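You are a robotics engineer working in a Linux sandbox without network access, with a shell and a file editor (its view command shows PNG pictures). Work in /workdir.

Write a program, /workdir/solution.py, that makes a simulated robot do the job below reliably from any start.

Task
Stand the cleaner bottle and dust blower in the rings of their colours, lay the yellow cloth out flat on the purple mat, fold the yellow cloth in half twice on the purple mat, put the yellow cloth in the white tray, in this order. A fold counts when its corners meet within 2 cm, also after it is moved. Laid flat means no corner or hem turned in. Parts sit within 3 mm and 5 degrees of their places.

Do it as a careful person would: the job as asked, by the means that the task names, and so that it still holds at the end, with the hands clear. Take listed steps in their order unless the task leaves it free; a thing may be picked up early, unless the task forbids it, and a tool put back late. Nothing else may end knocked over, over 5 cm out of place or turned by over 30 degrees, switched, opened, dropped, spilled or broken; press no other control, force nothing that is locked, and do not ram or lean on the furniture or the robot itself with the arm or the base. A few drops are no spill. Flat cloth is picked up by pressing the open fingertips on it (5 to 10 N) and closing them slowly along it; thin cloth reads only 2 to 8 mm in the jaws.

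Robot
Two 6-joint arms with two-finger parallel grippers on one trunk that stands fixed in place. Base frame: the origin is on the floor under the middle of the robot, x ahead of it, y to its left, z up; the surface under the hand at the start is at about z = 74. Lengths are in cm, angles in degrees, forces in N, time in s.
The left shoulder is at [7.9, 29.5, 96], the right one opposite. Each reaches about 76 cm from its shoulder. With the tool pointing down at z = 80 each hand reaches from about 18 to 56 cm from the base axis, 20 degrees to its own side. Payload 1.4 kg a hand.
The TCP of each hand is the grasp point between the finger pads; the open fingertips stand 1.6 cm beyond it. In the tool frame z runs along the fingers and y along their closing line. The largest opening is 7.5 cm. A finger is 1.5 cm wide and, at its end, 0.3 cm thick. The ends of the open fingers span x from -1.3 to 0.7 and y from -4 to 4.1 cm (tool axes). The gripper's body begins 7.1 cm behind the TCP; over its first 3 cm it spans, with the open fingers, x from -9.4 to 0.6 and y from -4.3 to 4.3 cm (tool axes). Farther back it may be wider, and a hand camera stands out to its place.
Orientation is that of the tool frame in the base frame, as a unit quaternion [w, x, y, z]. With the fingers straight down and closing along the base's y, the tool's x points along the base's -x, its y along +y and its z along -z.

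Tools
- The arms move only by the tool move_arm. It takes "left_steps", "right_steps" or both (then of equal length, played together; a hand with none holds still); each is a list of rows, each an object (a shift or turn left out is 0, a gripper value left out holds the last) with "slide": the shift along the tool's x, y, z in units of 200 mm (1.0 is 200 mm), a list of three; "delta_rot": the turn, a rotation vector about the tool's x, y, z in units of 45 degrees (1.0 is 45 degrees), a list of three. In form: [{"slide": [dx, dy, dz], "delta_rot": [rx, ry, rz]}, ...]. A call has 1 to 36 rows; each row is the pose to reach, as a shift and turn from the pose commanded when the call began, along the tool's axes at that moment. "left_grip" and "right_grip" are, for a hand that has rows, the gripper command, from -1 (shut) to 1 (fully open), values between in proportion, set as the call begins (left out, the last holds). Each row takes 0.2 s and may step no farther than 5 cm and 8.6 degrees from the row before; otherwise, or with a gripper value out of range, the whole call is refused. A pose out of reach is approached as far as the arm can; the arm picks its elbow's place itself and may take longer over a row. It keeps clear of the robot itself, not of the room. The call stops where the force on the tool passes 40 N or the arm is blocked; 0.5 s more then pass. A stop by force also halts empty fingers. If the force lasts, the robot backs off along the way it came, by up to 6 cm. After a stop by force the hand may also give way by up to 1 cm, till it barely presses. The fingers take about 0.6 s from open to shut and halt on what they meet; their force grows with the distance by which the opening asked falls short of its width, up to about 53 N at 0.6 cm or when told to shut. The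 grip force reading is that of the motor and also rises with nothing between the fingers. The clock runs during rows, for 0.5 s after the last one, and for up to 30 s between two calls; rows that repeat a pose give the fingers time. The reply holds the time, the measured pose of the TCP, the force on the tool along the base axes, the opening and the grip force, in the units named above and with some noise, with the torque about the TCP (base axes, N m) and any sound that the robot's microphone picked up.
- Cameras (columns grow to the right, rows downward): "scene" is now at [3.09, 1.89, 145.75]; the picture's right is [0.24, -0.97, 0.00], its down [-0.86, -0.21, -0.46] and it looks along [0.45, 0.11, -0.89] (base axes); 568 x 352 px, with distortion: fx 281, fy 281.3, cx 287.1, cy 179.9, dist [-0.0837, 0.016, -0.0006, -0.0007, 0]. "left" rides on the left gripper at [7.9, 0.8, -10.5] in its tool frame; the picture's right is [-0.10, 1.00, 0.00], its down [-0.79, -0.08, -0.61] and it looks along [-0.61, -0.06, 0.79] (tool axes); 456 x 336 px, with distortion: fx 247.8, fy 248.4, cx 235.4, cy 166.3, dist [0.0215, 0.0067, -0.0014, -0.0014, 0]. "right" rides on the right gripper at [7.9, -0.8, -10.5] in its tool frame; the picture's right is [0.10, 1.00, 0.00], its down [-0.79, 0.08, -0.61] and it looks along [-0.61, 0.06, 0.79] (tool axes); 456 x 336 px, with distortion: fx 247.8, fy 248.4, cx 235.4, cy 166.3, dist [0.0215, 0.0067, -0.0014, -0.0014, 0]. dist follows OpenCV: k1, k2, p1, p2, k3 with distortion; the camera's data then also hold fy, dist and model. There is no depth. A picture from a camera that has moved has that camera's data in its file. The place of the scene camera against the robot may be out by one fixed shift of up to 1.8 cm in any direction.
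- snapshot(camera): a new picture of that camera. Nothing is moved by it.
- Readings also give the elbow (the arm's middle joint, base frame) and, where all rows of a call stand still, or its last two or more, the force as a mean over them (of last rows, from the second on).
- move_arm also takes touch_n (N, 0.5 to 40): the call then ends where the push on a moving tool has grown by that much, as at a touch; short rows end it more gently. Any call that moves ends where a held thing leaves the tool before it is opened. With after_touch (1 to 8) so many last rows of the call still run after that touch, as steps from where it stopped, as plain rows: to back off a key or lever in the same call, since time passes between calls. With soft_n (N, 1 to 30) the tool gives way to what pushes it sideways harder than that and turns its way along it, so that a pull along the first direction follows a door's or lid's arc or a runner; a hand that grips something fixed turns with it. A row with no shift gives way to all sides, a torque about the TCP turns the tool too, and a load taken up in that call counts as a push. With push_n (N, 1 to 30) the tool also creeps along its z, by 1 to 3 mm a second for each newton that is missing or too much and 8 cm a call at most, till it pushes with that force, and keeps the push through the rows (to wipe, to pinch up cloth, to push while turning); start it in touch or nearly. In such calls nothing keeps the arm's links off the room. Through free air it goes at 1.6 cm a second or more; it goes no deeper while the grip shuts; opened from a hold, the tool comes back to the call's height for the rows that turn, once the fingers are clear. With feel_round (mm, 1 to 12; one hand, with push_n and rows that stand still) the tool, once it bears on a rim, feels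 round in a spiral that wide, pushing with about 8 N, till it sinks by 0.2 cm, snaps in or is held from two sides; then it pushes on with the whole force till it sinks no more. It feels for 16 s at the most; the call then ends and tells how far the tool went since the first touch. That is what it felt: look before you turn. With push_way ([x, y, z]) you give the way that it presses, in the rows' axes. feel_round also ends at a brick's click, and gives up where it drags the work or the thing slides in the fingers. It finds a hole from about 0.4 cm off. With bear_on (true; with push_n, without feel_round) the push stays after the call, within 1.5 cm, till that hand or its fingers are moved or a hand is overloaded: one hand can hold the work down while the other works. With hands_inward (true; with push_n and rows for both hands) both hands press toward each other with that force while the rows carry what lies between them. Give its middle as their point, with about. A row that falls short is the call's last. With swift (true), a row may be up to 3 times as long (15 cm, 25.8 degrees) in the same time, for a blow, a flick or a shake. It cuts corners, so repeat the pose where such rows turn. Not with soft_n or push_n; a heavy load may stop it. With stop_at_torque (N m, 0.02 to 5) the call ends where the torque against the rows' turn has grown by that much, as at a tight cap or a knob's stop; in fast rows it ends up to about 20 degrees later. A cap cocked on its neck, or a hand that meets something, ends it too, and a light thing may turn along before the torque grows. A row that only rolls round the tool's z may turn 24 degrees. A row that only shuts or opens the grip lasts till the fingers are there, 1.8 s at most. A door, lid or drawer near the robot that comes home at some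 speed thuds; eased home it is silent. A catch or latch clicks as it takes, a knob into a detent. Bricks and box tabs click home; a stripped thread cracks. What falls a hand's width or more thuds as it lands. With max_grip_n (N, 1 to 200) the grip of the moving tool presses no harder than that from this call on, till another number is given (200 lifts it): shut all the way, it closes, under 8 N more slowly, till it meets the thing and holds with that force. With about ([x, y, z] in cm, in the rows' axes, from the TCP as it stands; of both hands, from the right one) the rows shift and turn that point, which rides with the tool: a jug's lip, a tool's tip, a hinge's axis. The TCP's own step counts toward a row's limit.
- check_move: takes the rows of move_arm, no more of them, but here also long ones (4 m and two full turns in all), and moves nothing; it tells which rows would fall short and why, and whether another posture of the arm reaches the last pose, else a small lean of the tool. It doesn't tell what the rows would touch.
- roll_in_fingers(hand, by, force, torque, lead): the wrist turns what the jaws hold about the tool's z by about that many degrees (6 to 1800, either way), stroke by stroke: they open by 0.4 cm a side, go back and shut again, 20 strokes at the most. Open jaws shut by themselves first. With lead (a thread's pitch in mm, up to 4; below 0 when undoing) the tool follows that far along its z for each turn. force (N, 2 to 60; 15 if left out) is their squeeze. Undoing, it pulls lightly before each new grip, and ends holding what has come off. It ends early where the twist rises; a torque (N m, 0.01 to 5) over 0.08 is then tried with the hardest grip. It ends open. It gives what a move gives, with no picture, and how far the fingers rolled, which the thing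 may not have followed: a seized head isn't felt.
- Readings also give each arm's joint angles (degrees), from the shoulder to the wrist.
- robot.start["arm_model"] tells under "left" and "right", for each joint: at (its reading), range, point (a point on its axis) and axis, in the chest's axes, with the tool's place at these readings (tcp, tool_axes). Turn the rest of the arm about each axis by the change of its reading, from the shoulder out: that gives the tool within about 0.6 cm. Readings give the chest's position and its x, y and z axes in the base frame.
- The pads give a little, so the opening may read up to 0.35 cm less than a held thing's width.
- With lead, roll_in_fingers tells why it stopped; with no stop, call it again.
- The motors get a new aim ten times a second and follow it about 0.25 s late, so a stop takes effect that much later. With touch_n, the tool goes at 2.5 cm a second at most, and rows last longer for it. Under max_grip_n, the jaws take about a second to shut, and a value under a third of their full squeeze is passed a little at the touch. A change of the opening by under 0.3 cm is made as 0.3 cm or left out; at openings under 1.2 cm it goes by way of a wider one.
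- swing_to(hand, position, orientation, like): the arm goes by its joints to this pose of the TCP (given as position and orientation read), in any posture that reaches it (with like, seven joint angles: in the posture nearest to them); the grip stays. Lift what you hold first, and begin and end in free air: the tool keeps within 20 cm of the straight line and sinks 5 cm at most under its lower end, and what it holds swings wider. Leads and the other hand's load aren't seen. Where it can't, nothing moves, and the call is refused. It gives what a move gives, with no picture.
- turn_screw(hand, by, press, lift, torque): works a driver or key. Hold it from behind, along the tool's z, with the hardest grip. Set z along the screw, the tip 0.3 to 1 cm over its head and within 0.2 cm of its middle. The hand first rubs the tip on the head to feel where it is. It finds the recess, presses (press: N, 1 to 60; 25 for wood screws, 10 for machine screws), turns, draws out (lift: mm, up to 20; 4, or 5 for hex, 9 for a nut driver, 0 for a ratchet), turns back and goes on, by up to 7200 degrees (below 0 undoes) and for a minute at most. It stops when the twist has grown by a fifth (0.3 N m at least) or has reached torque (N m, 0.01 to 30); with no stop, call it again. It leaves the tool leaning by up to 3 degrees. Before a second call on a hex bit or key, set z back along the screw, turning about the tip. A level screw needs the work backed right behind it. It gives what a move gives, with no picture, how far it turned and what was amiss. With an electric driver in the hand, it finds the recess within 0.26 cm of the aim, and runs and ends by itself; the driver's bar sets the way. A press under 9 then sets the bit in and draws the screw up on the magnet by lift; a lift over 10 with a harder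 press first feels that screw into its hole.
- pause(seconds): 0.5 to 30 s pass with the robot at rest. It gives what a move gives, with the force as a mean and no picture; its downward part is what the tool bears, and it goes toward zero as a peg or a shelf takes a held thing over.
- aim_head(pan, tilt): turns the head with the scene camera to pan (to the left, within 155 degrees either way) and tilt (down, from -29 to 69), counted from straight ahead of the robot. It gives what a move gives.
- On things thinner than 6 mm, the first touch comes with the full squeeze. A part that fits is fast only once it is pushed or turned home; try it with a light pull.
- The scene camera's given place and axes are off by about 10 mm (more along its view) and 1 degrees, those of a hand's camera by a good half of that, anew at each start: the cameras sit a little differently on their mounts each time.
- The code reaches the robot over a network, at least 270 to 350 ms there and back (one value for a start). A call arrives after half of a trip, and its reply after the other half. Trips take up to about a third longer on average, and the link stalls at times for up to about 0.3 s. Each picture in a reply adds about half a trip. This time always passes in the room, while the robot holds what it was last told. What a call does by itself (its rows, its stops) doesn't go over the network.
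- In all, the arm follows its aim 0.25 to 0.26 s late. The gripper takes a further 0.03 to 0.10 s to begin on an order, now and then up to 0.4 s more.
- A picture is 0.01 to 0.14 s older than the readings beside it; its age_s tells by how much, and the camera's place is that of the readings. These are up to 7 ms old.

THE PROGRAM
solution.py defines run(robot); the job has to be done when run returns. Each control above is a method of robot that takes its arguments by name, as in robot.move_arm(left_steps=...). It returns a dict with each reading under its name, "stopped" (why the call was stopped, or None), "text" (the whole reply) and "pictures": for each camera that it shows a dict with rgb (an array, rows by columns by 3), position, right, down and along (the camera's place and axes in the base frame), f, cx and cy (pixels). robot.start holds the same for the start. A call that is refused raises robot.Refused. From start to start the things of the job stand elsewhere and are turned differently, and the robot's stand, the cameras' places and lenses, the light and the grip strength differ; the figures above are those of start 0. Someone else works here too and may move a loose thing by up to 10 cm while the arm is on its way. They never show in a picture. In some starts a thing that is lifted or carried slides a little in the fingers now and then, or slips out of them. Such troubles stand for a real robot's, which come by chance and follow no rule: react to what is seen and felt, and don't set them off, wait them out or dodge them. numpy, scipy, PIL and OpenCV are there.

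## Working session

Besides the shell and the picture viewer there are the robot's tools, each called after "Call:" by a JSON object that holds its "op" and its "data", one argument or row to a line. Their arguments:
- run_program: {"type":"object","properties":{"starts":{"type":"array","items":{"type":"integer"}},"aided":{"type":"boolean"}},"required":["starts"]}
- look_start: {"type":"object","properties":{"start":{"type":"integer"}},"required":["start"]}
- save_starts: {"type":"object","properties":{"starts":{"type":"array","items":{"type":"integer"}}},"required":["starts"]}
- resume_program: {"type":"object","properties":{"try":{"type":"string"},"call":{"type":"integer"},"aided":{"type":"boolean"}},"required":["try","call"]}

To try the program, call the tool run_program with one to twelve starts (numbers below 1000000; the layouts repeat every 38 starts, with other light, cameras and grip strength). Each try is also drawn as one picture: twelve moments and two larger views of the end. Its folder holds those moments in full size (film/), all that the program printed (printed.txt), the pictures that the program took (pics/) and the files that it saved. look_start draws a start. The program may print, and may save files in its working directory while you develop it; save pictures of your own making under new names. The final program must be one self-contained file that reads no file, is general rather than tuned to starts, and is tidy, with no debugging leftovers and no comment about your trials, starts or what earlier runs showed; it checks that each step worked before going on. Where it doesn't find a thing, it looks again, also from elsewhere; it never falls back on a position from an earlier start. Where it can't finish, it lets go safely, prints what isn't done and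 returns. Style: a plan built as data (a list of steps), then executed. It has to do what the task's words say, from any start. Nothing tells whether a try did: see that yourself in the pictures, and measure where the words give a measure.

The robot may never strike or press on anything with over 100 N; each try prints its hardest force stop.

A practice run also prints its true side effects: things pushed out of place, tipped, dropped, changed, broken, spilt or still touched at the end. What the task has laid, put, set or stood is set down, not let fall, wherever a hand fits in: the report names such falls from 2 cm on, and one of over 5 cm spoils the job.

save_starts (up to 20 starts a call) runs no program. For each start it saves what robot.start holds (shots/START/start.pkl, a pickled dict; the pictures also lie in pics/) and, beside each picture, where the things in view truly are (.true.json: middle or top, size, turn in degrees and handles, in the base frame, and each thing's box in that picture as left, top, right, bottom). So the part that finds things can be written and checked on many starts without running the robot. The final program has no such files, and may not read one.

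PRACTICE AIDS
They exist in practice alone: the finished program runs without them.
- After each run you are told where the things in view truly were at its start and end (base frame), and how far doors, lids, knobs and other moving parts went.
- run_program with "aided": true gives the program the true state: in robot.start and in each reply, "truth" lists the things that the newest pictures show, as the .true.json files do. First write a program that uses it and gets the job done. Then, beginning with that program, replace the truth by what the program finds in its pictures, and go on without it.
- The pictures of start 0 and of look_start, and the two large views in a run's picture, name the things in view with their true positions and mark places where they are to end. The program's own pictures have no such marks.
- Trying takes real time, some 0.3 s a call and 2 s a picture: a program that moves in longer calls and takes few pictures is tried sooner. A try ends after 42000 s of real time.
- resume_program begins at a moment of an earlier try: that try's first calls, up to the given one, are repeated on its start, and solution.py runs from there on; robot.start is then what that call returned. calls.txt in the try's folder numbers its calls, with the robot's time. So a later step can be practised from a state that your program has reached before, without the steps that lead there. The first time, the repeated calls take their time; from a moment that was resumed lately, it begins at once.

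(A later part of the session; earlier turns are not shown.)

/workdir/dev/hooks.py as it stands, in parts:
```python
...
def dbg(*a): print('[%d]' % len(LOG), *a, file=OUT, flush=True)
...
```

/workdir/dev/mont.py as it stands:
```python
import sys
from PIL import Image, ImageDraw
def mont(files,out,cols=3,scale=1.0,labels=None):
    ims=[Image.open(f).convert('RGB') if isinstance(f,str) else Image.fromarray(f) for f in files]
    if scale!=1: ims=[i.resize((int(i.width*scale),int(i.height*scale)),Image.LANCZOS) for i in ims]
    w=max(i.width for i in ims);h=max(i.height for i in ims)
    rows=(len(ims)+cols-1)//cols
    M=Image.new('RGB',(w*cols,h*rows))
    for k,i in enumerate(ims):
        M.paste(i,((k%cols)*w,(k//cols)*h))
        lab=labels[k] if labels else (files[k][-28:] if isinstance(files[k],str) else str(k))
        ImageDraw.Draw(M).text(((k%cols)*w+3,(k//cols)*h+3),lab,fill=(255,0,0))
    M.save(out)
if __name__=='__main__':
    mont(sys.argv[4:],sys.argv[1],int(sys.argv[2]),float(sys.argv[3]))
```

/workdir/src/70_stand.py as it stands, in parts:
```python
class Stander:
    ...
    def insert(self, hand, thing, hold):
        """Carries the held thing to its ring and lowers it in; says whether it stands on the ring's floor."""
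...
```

Call:
{"op": "run_program", "data": {
  "starts": [0,1,2,7,14,16,20,27,28,5],
  "aided": true
}}

```text
start 0: the program ran to its end; ended at 214 s after 140 calls; force stops 0; side effects: none; picture: runs/010_start0/film.png
truly, at the start (base frame, cm): blue screen cleaner bottle middle [42.9, 16.1, 81.2], turned -69.0 degrees; red dust blower middle [60.9, 7.5, 80.4], turned 2.0 degrees; yellow cloth middle [43.9, -23.8, 75.8], its own corners [[37.6, -19.3, 74.1], [36.0, -30.8, 74.1], [51.3, -24.1, 74.1], [43.5, -15.6, 74.5]], 25% lying open; purple mat top [54.6, 8.6, 74.0], turned -90.0 degrees; white tray top [36.8, 46.9, 74.4], turned -90.0 degrees; white tray middle [40.6, 46.9, 75.8], turned -90.0 degrees
truly, at the end (base frame, cm): blue screen cleaner bottle middle [52.8, 51.9, 81.6], turned -22.0 degrees; red dust blower middle [52.9, 41.8, 80.8], turned 37.0 degrees; yellow cloth middle [43.9, -23.8, 75.8], its own corners [[37.6, -19.3, 74.1], [36.0, -30.8, 74.1], [51.3, -24.1, 74.1], [43.5, -15.6, 74.5]], 25% lying open; purple mat top [54.6, 8.6, 74.0], turned -90.0 degrees; white tray top [36.8, 46.9, 74.4], turned -90.0 degrees; white tray middle [40.6, 46.9, 75.8], turned -90.0 degrees

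start 1: the program ran to its end; ended at 159 s after 99 calls; force stops 0; side effects: none; picture: runs/010_start1/film.png
truly, at the start (base frame, cm): blue screen cleaner bottle middle [46.8, 6.0, 81.2], turned 112.0 degrees; red dust blower middle [38.6, 17.0, 80.4], turned -73.0 degrees; yellow cloth middle [43.0, -30.8, 75.8], its own corners [[37.9, -27.2, 74.1], [36.4, -37.6, 74.4], [53.3, -30.5, 74.1], [43.7, -23.0, 74.1]], 26% lying open; purple mat top [49.6, -1.4, 74.0], turned -90.0 degrees; white tray top [31.8, 36.9, 74.4], turned -90.0 degrees; white tray middle [35.6, 36.9, 75.8], turned -90.0 degrees; red-taped hard disk middle [32.6, 64.8, 79.6], turned -90.0 degrees; disk holder middle [32.6, 64.8, 75.6], turned -90.0 degrees; hard disk middle [32.6, 78.2, 80.4], turned -90.0 degrees; blue hold-down bar middle [32.6, 84.8, 86.1], turned -90.0 degrees; disk dock middle [32.6, 84.8, 80.7], turned -90.0 degrees
truly, at the end (base frame, cm): blue screen cleaner bottle middle [48.2, 41.9, 81.6], turned 144.0 degrees; red dust blower middle [36.4, 29.5, 76.5], turned 46.0 degrees; yellow cloth middle [43.0, -30.8, 75.8], its own corners [[37.9, -27.2, 74.1], [36.4, -37.6, 74.4], [53.3, -30.5, 74.1], [43.7, -23.0, 74.1]], 26% lying open; purple mat top [49.6, -1.4, 74.0], turned -90.0 degrees; white tray top [31.8, 36.9, 74.4], turned -90.0 degrees; white tray middle [35.6, 36.9, 75.8], turned -90.0 degrees; disk holder middle [32.6, 64.8, 75.6], turned -90.0 degrees
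Trouble no hand gets at the dust blower

start 2: the program ran to its end; ended at 148 s after 89 calls; force stops 0; side effects: none; picture: runs/010_start2/film.png
truly, at the start (base frame, cm): blue screen cleaner bottle middle [45.7, 18.4, 81.2], turned -124.0 degrees; red dust blower middle [41.2, 10.5, 80.4], turned -105.0 degrees; yellow cloth middle [36.3, -31.6, 75.8], its own corners [[31.9, -27.4, 74.1], [27.0, -36.3, 75.2], [46.6, -33.2, 74.1], [37.3, -23.3, 74.1]], 25% lying open; purple mat top [49.6, 8.6, 74.0], turned -90.0 degrees; white tray top [31.8, 46.9, 74.4], turned -90.0 degrees; white tray middle [35.6, 46.9, 75.8], turned -90.0 degrees; red-taped hard disk middle [32.6, 74.8, 79.6], turned -90.0 degrees; disk holder middle [32.6, 74.8, 75.6], turned -90.0 degrees
truly, at the end (base frame, cm): blue screen cleaner bottle middle [48.1, 51.9, 81.6], turned -36.0 degrees; red dust blower middle [48.0, 41.7, 80.8], turned -61.0 degrees; yellow cloth middle [36.3, -31.6, 75.8], its own corners [[31.9, -27.4, 74.1], [27.0, -36.3, 75.2], [46.6, -33.2, 74.1], [37.3, -23.3, 74.1]], 25% lying open; purple mat top [49.6, 8.6, 74.0], turned -90.0 degrees; white tray top [31.8, 46.9, 74.4], turned -90.0 degrees; white tray middle [35.6, 46.9, 75.8], turned -90.0 degrees; red-taped hard disk middle [32.6, 74.8, 79.6], turned -90.0 degrees

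start 7: the program ran to its end; ended at 165 s after 105 calls; force stops 0; side effects: none; picture: runs/010_start7/film.png
truly, at the start (base frame, cm): blue screen cleaner bottle middle [50.0, 16.2, 81.2], turned -26.0 degrees; red dust blower middle [31.4, 22.7, 80.4], turned 3.0 degrees; yellow cloth middle [47.6, -32.1, 75.9], its own corners [[46.0, -26.2, 74.1], [38.4, -33.7, 74.1], [53.2, -36.9, 74.1], [50.0, -25.2, 74.6]], 25% lying open; purple mat top [49.6, 3.6, 74.0], turned -90.0 degrees; white tray top [31.8, 41.9, 74.4], turned -90.0 degrees; white tray middle [35.6, 41.9, 75.8], turned -90.0 degrees; red-taped hard disk middle [32.6, 69.8, 79.6], turned -90.0 degrees; disk holder middle [32.6, 69.8, 75.6], turned -90.0 degrees; hard disk middle [32.6, 83.2, 80.4], turned -90.0 degrees
truly, at the end (base frame, cm): blue screen cleaner bottle middle [45.6, 21.4, 81.2], turned -36.0 degrees; red dust blower middle [31.4, 22.7, 80.4], turned 3.0 degrees; yellow cloth middle [47.6, -32.1, 75.9], its own corners [[46.0, -26.2, 74.1], [38.4, -33.7, 74.1], [53.2, -36.9, 74.1], [50.0, -25.2, 74.6]], 25% lying open; purple mat top [49.6, 3.6, 74.0], turned -90.0 degrees; white tray top [31.8, 41.9, 74.4], turned -90.0 degrees; white tray middle [35.6, 41.9, 75.8], turned -90.0 degrees; red-taped hard disk middle [32.6, 69.8, 79.6], turned -90.0 degrees; disk holder middle [32.6, 69.8, 75.6], turned -90.0 degrees
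Trouble the cleaner bottle does not stand in its ring

start 14: the program ran to its end; ended at 468 s after 280 calls; force stops 0; side effects: none; picture: runs/010_start14/film.png
truly, at the start (base frame, cm): blue screen cleaner bottle middle [52.5, -32.2, 81.2], turned 106.0 degrees; red dust blower middle [35.1, -43.9, 80.4], turned 132.0 degrees; yellow cloth middle [13.0, -64.9, 75.8], its own corners [[13.2, -58.9, 74.1], [4.1, -61.0, 74.1], [17.5, -72.0, 74.1], [19.7, -61.0, 74.1]], 27% lying open; purple mat top [44.7, -39.6, 74.0], turned -135.0 degrees; white tray top [59.1, 0.1, 74.4], turned -135.0 degrees; white tray middle [61.9, -2.6, 75.8], turned -135.0 degrees
truly, at the end (base frame, cm): blue screen cleaner bottle middle [55.1, -24.0, 81.2], turned -113.0 degrees; yellow cloth middle [13.0, -64.9, 75.8], its own corners [[13.2, -58.9, 74.1], [4.1, -61.0, 74.1], [17.5, -72.0, 74.1], [19.7, -61.0, 74.1]], 27% lying open; white tray top [59.1, 0.1, 74.4], turned -135.0 degrees; white tray middle [61.9, -2.6, 75.8], turned -135.0 degrees
Trouble the cleaner bottle does not stand in its ring

start 16: the program ran to its end; ended at 123 s after 81 calls; force stops 0; side effects: none; picture: runs/010_start16/film.png
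truly, at the start (base frame, cm): blue screen cleaner bottle middle [39.9, -1.8, 81.2], turned -45.0 degrees; red dust blower middle [50.0, 15.9, 80.4], turned 114.0 degrees; yellow cloth middle [48.2, -30.5, 75.7], its own corners [[42.0, -26.9, 74.1], [42.2, -38.4, 74.1], [56.0, -29.6, 74.1], [46.7, -22.1, 74.4]], 28% lying open; purple mat top [49.6, 3.6, 74.0], turned -90.0 degrees; white tray top [31.8, 41.9, 74.4], turned -90.0 degrees; white tray middle [35.6, 41.9, 75.8], turned -90.0 degrees; red-taped hard disk middle [32.6, 69.8, 79.6], turned -90.0 degrees; disk holder middle [32.6, 69.8, 75.6], turned -90.0 degrees
truly, at the end (base frame, cm): blue screen cleaner bottle middle [39.9, -1.8, 81.2], turned -45.0 degrees; red dust blower middle [50.0, 15.9, 80.4], turned 114.0 degrees; yellow cloth middle [48.2, -30.5, 75.7], its own corners [[42.0, -26.9, 74.1], [42.2, -38.4, 74.1], [56.0, -29.6, 74.1], [46.7, -22.1, 74.4]], 28% lying open; purple mat top [49.6, 3.6, 74.0], turned -90.0 degrees; white tray top [31.8, 41.9, 74.4], turned -90.0 degrees; white tray middle [35.6, 41.9, 75.8], turned -90.0 degrees; red-taped hard disk middle [32.6, 69.8, 79.6], turned -90.0 degrees; disk holder middle [32.6, 69.8, 75.6], turned -90.0 degrees
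Trouble the cleaner bottle does not stand in its ring

start 20: the program ran to its end; ended at 138 s after 91 calls; force stops 0; side effects: none; picture: runs/010_start20/film.png
truly, at the start (base frame, cm): blue screen cleaner bottle middle [46.3, 17.3, 81.2], turned -64.0 degrees; red dust blower middle [37.2, 22.2, 80.4], turned 153.0 degrees; yellow cloth middle [39.8, -32.1, 75.8], its own corners [[36.9, -27.0, 74.1], [31.0, -35.6, 74.1], [44.9, -36.0, 74.1], [42.7, -24.6, 74.8]], 25% lying open; purple mat top [54.6, 3.6, 74.0], turned -90.0 degrees; white tray top [36.8, 41.9, 74.4], turned -90.0 degrees; white tray middle [40.6, 41.9, 75.8], turned -90.0 degrees; red-taped hard disk middle [37.6, 69.8, 79.6], turned -90.0 degrees; disk holder middle [37.6, 69.8, 75.6], turned -90.0 degrees
truly, at the end (base frame, cm): blue screen cleaner bottle middle [53.2, 46.9, 81.6], turned -26.0 degrees; red dust blower middle [52.9, 36.8, 80.8], turned -156.0 degrees; yellow cloth middle [39.8, -32.1, 75.8], its own corners [[36.9, -27.0, 74.1], [31.0, -35.6, 74.1], [44.9, -36.0, 74.1], [42.7, -24.6, 74.8]], 25% lying open; purple mat top [54.6, 3.6, 74.0], turned -90.0 degrees; white tray top [36.8, 41.9, 74.4], turned -90.0 degrees; white tray middle [40.6, 41.9, 75.8], turned -90.0 degrees; red-taped hard disk middle [37.6, 69.8, 79.6], turned -90.0 degrees

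start 27: the program ran to its end; ended at 146 s after 91 calls; force stops 0; side effects: none; picture: runs/010_start27/film.png
truly, at the start (base frame, cm): blue screen cleaner bottle middle [44.3, -2.3, 81.2], turned 140.0 degrees; red dust blower middle [59.8, -0.9, 80.4], turned 164.0 degrees; yellow cloth middle [48.4, -41.1, 75.7], its own corners [[43.8, -37.1, 74.1], [41.4, -48.6, 74.2], [58.0, -40.8, 74.1], [48.2, -34.5, 74.1]], 27% lying open; purple mat top [54.6, -6.4, 74.0], turned -90.0 degrees; white tray top [36.8, 31.9, 74.4], turned -90.0 degrees; red-taped hard disk middle [37.6, 59.8, 79.6], turned -90.0 degrees; white tray middle [40.6, 31.9, 75.8], turned -90.0 degrees; disk holder middle [37.6, 59.8, 75.6], turned -90.0 degrees; hard disk middle [37.6, 73.2, 80.4], turned -90.0 degrees; blue hold-down bar middle [37.6, 79.8, 86.1], turned -90.0 degrees; disk dock middle [37.6, 79.8, 80.7], turned -90.0 degrees
truly, at the end (base frame, cm): blue screen cleaner bottle middle [53.2, 36.8, 81.6], turned -170.0 degrees; red dust blower middle [44.0, 29.2, 76.6], turned -82.0 degrees; yellow cloth middle [48.4, -41.1, 75.7], its own corners [[43.8, -37.1, 74.1], [41.4, -48.6, 74.2], [58.0, -40.8, 74.1], [48.2, -34.5, 74.1]], 27% lying open; purple mat top [54.6, -6.4, 74.0], turned -90.0 degrees; white tray top [36.8, 31.9, 74.4], turned -90.0 degrees; white tray middle [40.6, 31.9, 75.8], turned -90.0 degrees; red-taped hard disk middle [37.6, 59.8, 79.6], turned -90.0 degrees; disk holder middle [37.6, 59.8, 75.6], turned -90.0 degrees; hard disk middle [37.6, 73.2, 80.4], turned -90.0 degrees
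Trouble no hand gets at the dust blower

start 28: the program ran to its end; ended at 295 s after 182 calls; force stops 0; side effects: none; picture: runs/010_start28/film.png
truly, at the start (base frame, cm): blue screen cleaner bottle middle [35.1, 5.8, 81.2], turned 109.0 degrees; red dust blower middle [46.9, 4.6, 80.4], turned 139.0 degrees; yellow cloth middle [46.6, -24.6, 76.0], its own corners [[41.3, -21.8, 74.1], [41.4, -32.5, 74.1], [52.6, -24.6, 74.2], [43.0, -16.3, 76.6]], 26% lying open; purple mat top [54.6, 8.6, 74.0], turned -90.0 degrees; white tray top [41.2, 28.9, 74.4], turned -94.0 degrees; white tray middle [45.0, 28.7, 75.8], turned -94.0 degrees; red-taped hard disk middle [37.6, 74.8, 79.6], turned -90.0 degrees; disk holder middle [37.6, 74.8, 75.6], turned -90.0 degrees
truly, at the end (base frame, cm): blue screen cleaner bottle middle [57.9, 32.8, 81.6], turned 156.0 degrees; red dust blower middle [54.5, 19.3, 78.4], turned 73.0 degrees; yellow cloth middle [46.6, -24.6, 76.0], its own corners [[41.3, -21.8, 74.1], [41.4, -32.5, 74.1], [52.6, -24.6, 74.2], [43.0, -16.3, 76.6]], 26% lying open; purple mat top [54.6, 8.6, 74.0], turned -90.0 degrees; white tray top [41.2, 28.9, 74.4], turned -94.0 degrees; white tray middle [45.1, 28.6, 75.8], turned -94.0 degrees
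Trouble the dust blower does not stand in its ring

start 5: the program ran to its end; ended at 166 s after 106 calls; force stops 0; side effects: none; picture: runs/010_start5/film.png
truly, at the start (base frame, cm): blue screen cleaner bottle middle [48.3, 19.9, 81.2], turned -175.0 degrees; red dust blower middle [52.3, 8.8, 80.4], turned -170.0 degrees; yellow cloth middle [49.4, -29.5, 75.9], its own corners [[48.5, -23.5, 74.1], [39.0, -29.7, 74.3], [54.5, -33.4, 74.1], [53.4, -23.1, 75.4]], 24% lying open; purple mat top [59.6, 3.6, 74.0], turned -90.0 degrees; white tray top [41.8, 41.9, 74.4], turned -90.0 degrees; white tray middle [45.6, 41.9, 75.8], turned -90.0 degrees; red-taped hard disk middle [42.6, 69.8, 79.6], turned -90.0 degrees; disk holder middle [42.6, 69.8, 75.6], turned -90.0 degrees; hard disk middle [42.6, 83.2, 80.4], turned -90.0 degrees
truly, at the end (base frame, cm): blue screen cleaner bottle middle [58.2, 46.9, 81.6], turned -144.0 degrees; red dust blower middle [58.0, 36.7, 80.8], turned -139.0 degrees; yellow cloth middle [49.4, -29.5, 75.9], its own corners [[48.5, -23.5, 74.1], [39.0, -29.7, 74.3], [54.5, -33.4, 74.1], [53.4, -23.1, 75.4]], 24% lying open; purple mat top [59.6, 3.6, 74.0], turned -90.0 degrees; white tray top [41.8, 41.9, 74.4], turned -90.0 degrees; white tray middle [45.6, 41.9, 75.8], turned -90.0 degrees
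```

```bash
cd /workdir; head -c 1500 runs/010_start1/dbg.txt | head -1; for s in 1 27 7; do echo == $s; tail -n +2 runs/010_start$s/dbg.txt | sed 's/R(z=[^)]*)//g; s/the force on the tool changed.*//' | grep -v "spot_in  -> True\|locate_tray  -> True" | cut -c1-200 | head -32; done
```

```text
[0] {'stopped': None, 'text': 'left hand would fall short: row 3 (row 3: joint 4 at its end (1 is at the shoulder); short by 40.1 cm and 0.0 degrees; no clear posture reaches the last pose from here)', 'left hand would fall short': 'row 3 (row 3: joint 4 at its end (1 is at the shoulder); short by 40.1 cm and 0.0 degrees; no clear posture reaches the last pose from here)', 'truth': [{'name': 'blue screen cleaner bottle', 'centre': [46.8, 6.0, 81.2], 'size': [4.1, 4.1, 14.4], 'yaw': 112.0, 'tilt': 0, 'foot_top_z': [74.0, 88.4]}, {'name': 'red dust blower', 'centre': [38.6, 17.0, 80.4], 'size': [4.9, 4.8, 12.8], 'yaw': -73.0, 'tilt': 0, 'foot_top_z': [74.0, 86.8]}, {'name': 'yellow cloth', 'centre': [43.0, -30.8, 75.8], 'corners': [[55.9, -29.8, 74.2], [34.7, -24.0, 74.2], [33.9, -34.9, 74.4], [56.8, -36.8, 75.0]], 'top_z': 80.3, 'own_corners': [[37.9, -27.2, 74.1], [36.4, -37.6, 74.4], [53.3, -30.5, 74.1], [43.7, -23.0, 74.1]], 'lies_open': 0.26}, {'name': 'purple mat', 'top': [49.6, -1.4, 74.0], 'size': [49.2, 69.2], 'yaw': -90.0}, {'name': 'white tray', 'top': [31.8, 36.9, 74.4], 'size': [24.8, 24.4], 'yaw': -90.0}, {'name': 'white tray', 'centre': [35.6, 36.9, 75.8], 'size': [25.6, 33.0, 3.6], 'yaw': -90.0, 'tilt': 0, 'foot_top_z': [74.0, 77.6]}, {'name': 'red-taped hard disk', 'centre': [32.6, 64.8, 79.6], 'size': [1.5, 7.0, 10.0], 'yaw': -90.0, 'tilt': 0, 'foot_top_z': [74.6, 84.6]}, {'name': 'disk holder', 'centre': [32.6, 64.8, 75.6], 'size': [6.4, 9.6, 3.3], 'yaw': -90==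 1
[41] mat [49.34 -1.41  0.35 73.97]
[42] plan  -> (left, ([46.31  6.03 82.37], ), None) 
[52] pick  -> ([ 3.33 -0.    7.47], ) 
[54] see_ring  -> (([ 3.61 -0.06  7.56], ), [47.27 42.2  74.26]) 
[57] see_ring  -> (([ 3.66 -0.05  7.56], ), [47.32 42.   74.15]) 
[59] see_ring  -> (([ 3.66 -0.01  7.58], ), [47.28 42.02 74.13]) 
[60]    STOPPED stopped in row 11 (left hand): 
[61]    STOPPED stopped in row 2 (left hand): 
[61] lower  -> 0.17 
[61] insert  -> True 
[64] stands  -> True 
[64] DONE cleaner bottle 105.8
[66] plan  -> (left, ([37.91 17.02 79.77], ), None) 
[76] pick  -> ([ 2.56 -0.    5.15], ) 
[78] see_ring  -> (([ 2.5  -0.06  5.93], ), [47.33 32.22 74.32]) 
[81] see_ring  -> (([ 4.09 -0.11  4.74], ), [47.27 31.97 74.26]) 
[83] see_ring  -> (([ 2.21 -0.12  5.6 ], ), [47.34 32.1  74.28]) 
[84]    STOPPED stopped in row 5 (left hand): 
[85]    STOPPED stopped in row 2 (left hand): 
[85] lower  -> 1.30 
[89] see_ring  -> (([ 3.36 -0.02  5.63], ), [47.3  31.96 74.21]) 
[91] see_ring  -> (([3.94 0.06 4.84], ), [47.37 32.13 74.24]) 
[92]    STOPPED stopped in row 6 (left hand): 
[93]    STOPPED stopped in row 2 (left hand): 
[93] lower  -> 0.68 
[93] insert  -> True 
[96] stands  -> False 
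== 27
[41] mat [52.9  -5.87  0.54 73.97]
[42] plan  -> (left, ([42.8  -1.94 82.38], ), None) 
[52] pick  -> ([ 3.2  -0.    7.39], ) 
[54] see_ring  -> (([ 3.27 -0.09  7.55], ), [51.4  37.36 74.12]) 
[57] see_ring  -> (([ 3.27 -0.04  7.58], ), [51.56 37.12 74.  ]) 
[59] see_ring  -> (([ 3.29 -0.1   7.57], ), [51.64 37.11 73.94]) 
[60]    STOPPED stopped in row 11 (left hand): 
[61]    STOPPED stopped in row 2 (left hand): 
[61] lower  -> 0.19 
[61] insert  -> True 
[64] stands  -> True 
[64] DONE cleaner bottle 103.6
[66] plan  -> (left, ([58.24 -0.47 79.77], ), None) 
[76] pick  -> ([ 3.44 -0.    4.59], ) 
[78] see_ring  -> (([2.94 0.04 4.66], ), [51.44 27.42 74.16]) 
[81] see_ring  -> (([ 4.2  -0.06  4.45], ), [51.61 27.23 74.07]) 
[83] see_ring  -> (([4.96 0.08 3.67], ), [51.86 27.27 74.1 ]) 
[84]    STOPPED stopped in row 5 (left hand): 
[85]    STOPPED stopped in row 2 (left hand): 
[85] lower  -> 0.73 
[85] insert  -> True 
[88] stands  -> False 
== 7
[41] mat [48.85  3.46  0.05 74.02]
[42] plan  -> (left, ([43.35 42.97 82.41], ), None) 
[45] pick  -> None 
[47] plan  -> (left, ([43.16 42.75 82.4 ], ), None) 
[50] pick  -> None 
[52] plan  -> (left, ([49.26 16.1  82.43], ), None) 
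[62] pick  -> ([ 3.66 -0.    7.71], ) 
[64] see_ring  -> (([3.53 0.11 7.78], ), None) 
[67] see_ring  -> (([3.53 0.11 7.82], ), None) 
[70] see_ring  -> (([3.52 0.11 7.79], ), None) 
[71] insert  -> False 
[77]    STOPPED stopped in row 7 (left hand): 
[77] lower  -> -0.22 
[79] set_down  -> None 
[81] plan  -> (left, ([43.13 42.58 82.4 ], ), None) 
[84] pick  -> None 
[86] plan  -> (left, ([43.46 43.05 82.41], ), None) 
[89] pick  -> None 
[91] plan  -> (left, ([43.17 42.72 82.4 ], ), None) 
[94] pick  -> None 
[96] plan  -> (left, ([43.25 42.86 82.41], ), None) 
[99] pick  -> None 
[101] plan  -> (left, ([43.35 42.95 82.41], ), None) 
[104] pick  -> None 
```

```bash
cd /workdir && for s in 16 0 28 14 5; do echo == $s; tail -n +2 runs/010_start$s/dbg.txt | sed 's/R(z=[^)]*)//g; s/the force on the tool changed.*//' | grep -v "spot_in  -> True\|locate_tray  -> True" | cut -c1-150 | head -24; done
```

```text
== 16
[41] mat [49.37  3.58  0.29 74.03]
[42] plan  -> (left, ([43.28 43.1  82.43], ), None) 
[45] pick  -> None 
[47] plan  -> (left, ([43.27 43.08 82.43], ), None) 
[50] pick  -> None 
[52] plan  -> (left, ([43.27 43.09 82.43], ), None) 
[55] pick  -> None 
[57] plan  -> (left, ([43.28 43.09 82.43], ), None) 
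[60] pick  -> None 
[62] plan  -> (left, ([43.25 43.08 82.43], ), None) 
[65] pick  -> None 
[67] plan  -> (left, ([43.27 43.08 82.43], ), None) 
[70] pick  -> None 
[72] plan  -> (left, ([43.29 43.11 82.43], ), None) 
[75] pick  -> None 
[77] plan  -> (left, ([43.27 43.09 82.43], ), None) 
[80] pick  -> None 
== 0
[41] mat [53.53  8.16 -0.85 74.02]
[42] plan  -> (left, ([42.08 15.97 82.42], ), None) 
[52] pick  -> ([ 3.62 -0.    7.6 ], ) 
[54] see_ring  -> (([3.85 0.11 7.71], ), None) 
[57] see_ring  -> (([3.55 0.12 7.63], ), None) 
[60] see_ring  -> (([3.81 0.14 7.72], ), None) 
[61] insert  -> False 
[67]    STOPPED stopped in row 5 (left hand): 
[67] lower  -> 0.14 
[69] set_down  -> None 
[71] plan  -> (left, ([48.96 26.26 82.42], ), None) 
[81] pick  -> ([ 3.59 -0.    7.56], ) 
[83] see_ring  -> (([3.6  0.16 7.65], ), None) 
[86] see_ring  -> (([3.56 0.2  7.62], ), [52.77 51.88 74.59]) 
[89] see_ring  -> (([3.52 0.16 7.61], ), [53.17 51.91 74.62]) 
[91] see_ring  -> (([3.68 0.16 7.64], ), None) 
[92]    STOPPED stopped in row 4 (left hand): 
[93]    STOPPED stopped in row 1 (left hand): 
[93] lower  -> 3.07 
[97] see_ring  -> (([3.64 0.18 7.6 ], ), [52.75 51.78 74.55]) 
[99] see_ring  -> (([3.5  0.04 7.66], ), [52.99 51.7  74.5 ]) 
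[100]    STOPPED stopped in row 6 (left hand): 
[101]    STOPPED stopped in row 6 (left hand): 
[102]    STOPPED stopped in row 4 (left hand): 
== 28
[41] mat [54.51  8.88  0.51 74.01]
[42] plan  -> (left, ([35.03  5.92 82.41], ), None) 
[52] pick  -> ([ 3.46 -0.    7.63], ) 
[54] see_ring  -> (([ 3.6  -0.13  7.76], ), None) 
[57] see_ring  -> (([ 3.61 -0.14  7.77], ), None) 
[60] see_ring  -> (([ 3.63 -0.09  7.8 ], ), None) 
[61] insert  -> False 
[67]    STOPPED stopped in row 6 (left hand): 
[67] lower  -> 0.02 
[69] set_down  -> None 
[71] spot_in  -> False 
[73] plan  -> (left, ([32.34  8.98 82.43], ), None) 
[83] pick  -> ([ 3.63 -0.    7.58], ) 
[84]    STOPPED stopped in row 1 (left hand): the held thing left the tool; the commanded pose is now the measured one
[84] insert  -> False 
[88] spot_in  -> False 
[90] plan  -> (left, ([32.44  9.05 82.44], ), None) 
[100] pick  -> ([ 3.32 -0.    7.59], ) 
[102] see_ring  -> (([ 3.62 -0.13  7.93], ), None) 
[105] see_ring  -> (([ 3.67 -0.12  8.06], ), [57.36 33.38 74.28]) 
[108] see_ring  -> (([ 3.72 -0.11  8.09], ), [57.34 33.17 74.13]) 
[110] see_ring  -> (([ 3.71 -0.12  8.09], ), [57.61 33.13 74.06]) 
[111]    STOPPED stopped in row 12 (left hand): 
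[111] lower  -> 0.04 
== 14
[41] mat [ 44.21 -39.7  -45.17  73.96]
[42] plan  -> (right, ([ 52.16 -32.47  82.37], ), None) 
[52] pick  -> ([ 7.99 -0.    2.41], ) 
[54] see_ring  -> (([7.79 0.05 2.52], ), None) 
[57] see_ring  -> (([7.8  0.07 2.49], ), None) 
[60] see_ring  -> (([7.77 0.06 2.5 ], ), None) 
[61] insert  -> False 
[67]    STOPPED stopped in row 4 (right hand): 
[68]    STOPPED stopped in row 2 (right hand): 
[68] lower  -> 0.30 
[70] set_down  -> None 
[72] plan  -> (right, ([ 54.55 -24.14  82.37], ), None) 
[82] pick  -> ([7.79 0.   2.41], ) 
[84] see_ring  -> (([7.66 0.16 2.52], ), None) 
[87] see_ring  -> (([7.62 0.14 2.52], ), None) 
[90] see_ring  -> (([7.61 0.15 2.5 ], ), None) 
[91] insert  -> False 
[97]    STOPPED stopped in row 6 (right hand): 
[98]    STOPPED stopped in row 2 (right hand): 
[98] lower  -> 0.25 
[100] set_down  -> None 
[102] plan  -> (right, ([ 54.85 -24.46  82.37], ), None) 
[112] pick  -> ([7.93 0.   2.45], ) 
[114] see_ring  -> (([7.71 0.08 2.6 ], ), None) 
== 5
[41] mat [59.65  3.31 -0.09 74.1 ]
[42] plan  -> (left, ([48.49 19.71 82.51], ), None) 
[52] pick  -> ([3.65 0.   7.66], ) 
[54] see_ring  -> (([ 3.69 -0.02  7.82], ), None) 
[57] see_ring  -> (([ 3.59 -0.09  7.79], ), [58.22 46.98 74.55]) 
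[60] see_ring  -> (([ 3.71 -0.11  7.85], ), [58.62 46.95 74.57]) 
[62] see_ring  -> (([ 3.87 -0.05  7.9 ], ), [58.61 46.94 74.54]) 
[63]    STOPPED stopped in row 1 (left hand): 
[63] lower  -> 3.82 
[67] see_ring  -> (([ 3.78 -0.06  7.89], ), [58.19 46.81 74.42]) 
[69] see_ring  -> (([ 3.59 -0.11  7.8 ], ), [58.43 46.85 74.39]) 
[70]    STOPPED stopped in row 1 (left hand): 
[70] lower  -> 3.70 
[74] see_ring  -> (([ 3.81 -0.12  7.91], ), [58.26 46.82 74.34]) 
[76] see_ring  -> (([ 3.78 -0.04  7.89], ), [58.35 46.92 74.34]) 
[77]    STOPPED stopped in row 11 (left hand): 
[77] lower  -> 0.10 
[77] insert  -> True 
[80] stands  -> True 
[80] DONE cleaner bottle 122.8
[82] plan  -> (left, ([52.38  8.47 79.89], ), None) 
[92] pick  -> ([ 2.16 -0.    5.09], ) 
[94] see_ring  -> (([2.25 0.   5.18], ), [58.23 36.97 74.43]) 
[97] see_ring  -> (([2.3  0.04 5.2 ], ), [58.29 36.72 74.38]) 
```

```bash
cd /workdir && cat > dev/p.py <<'EOF'
# usage: p.py run idx idx ... (call numbers as in dbg.txt; nearest snapshot at or before)
import sys,pickle,numpy as np
sys.path.insert(0,'/workdir/dev')
from mont import mont
ims=[];labs=[]; scale=1; cols=4
for a in sys.argv[1:]:
    if a.startswith('x'): scale=float(a[1:]); continue
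    if a.startswith('c'): cols=int(a[1:]); continue
    if '_' in a: run=a; L=pickle.load(open(f'/workdir/runs/{a}/log.pkl','rb'))['log']; continue
    i=int(a)-1
    while L[i][0]!='snapshot': i-=1
    c=L[i][1]['camera']; im=L[i][2]['pictures'][c]['rgb']
    ims.append(np.ascontiguousarray(im[:,56:512] if c=='scene' else im[::-1,::-1])); labs.append(f'{run} {i+1}')
mont(ims,'/workdir/view/a.png',cols,scale,labs)
EOF
python dev/p.py x.75 010_start7 42 64 010_start0 54 91 010_start14 54 010_start28 54 010_start1 76 81 83 91 010_start27 81 83
```

```text
(no output)
```

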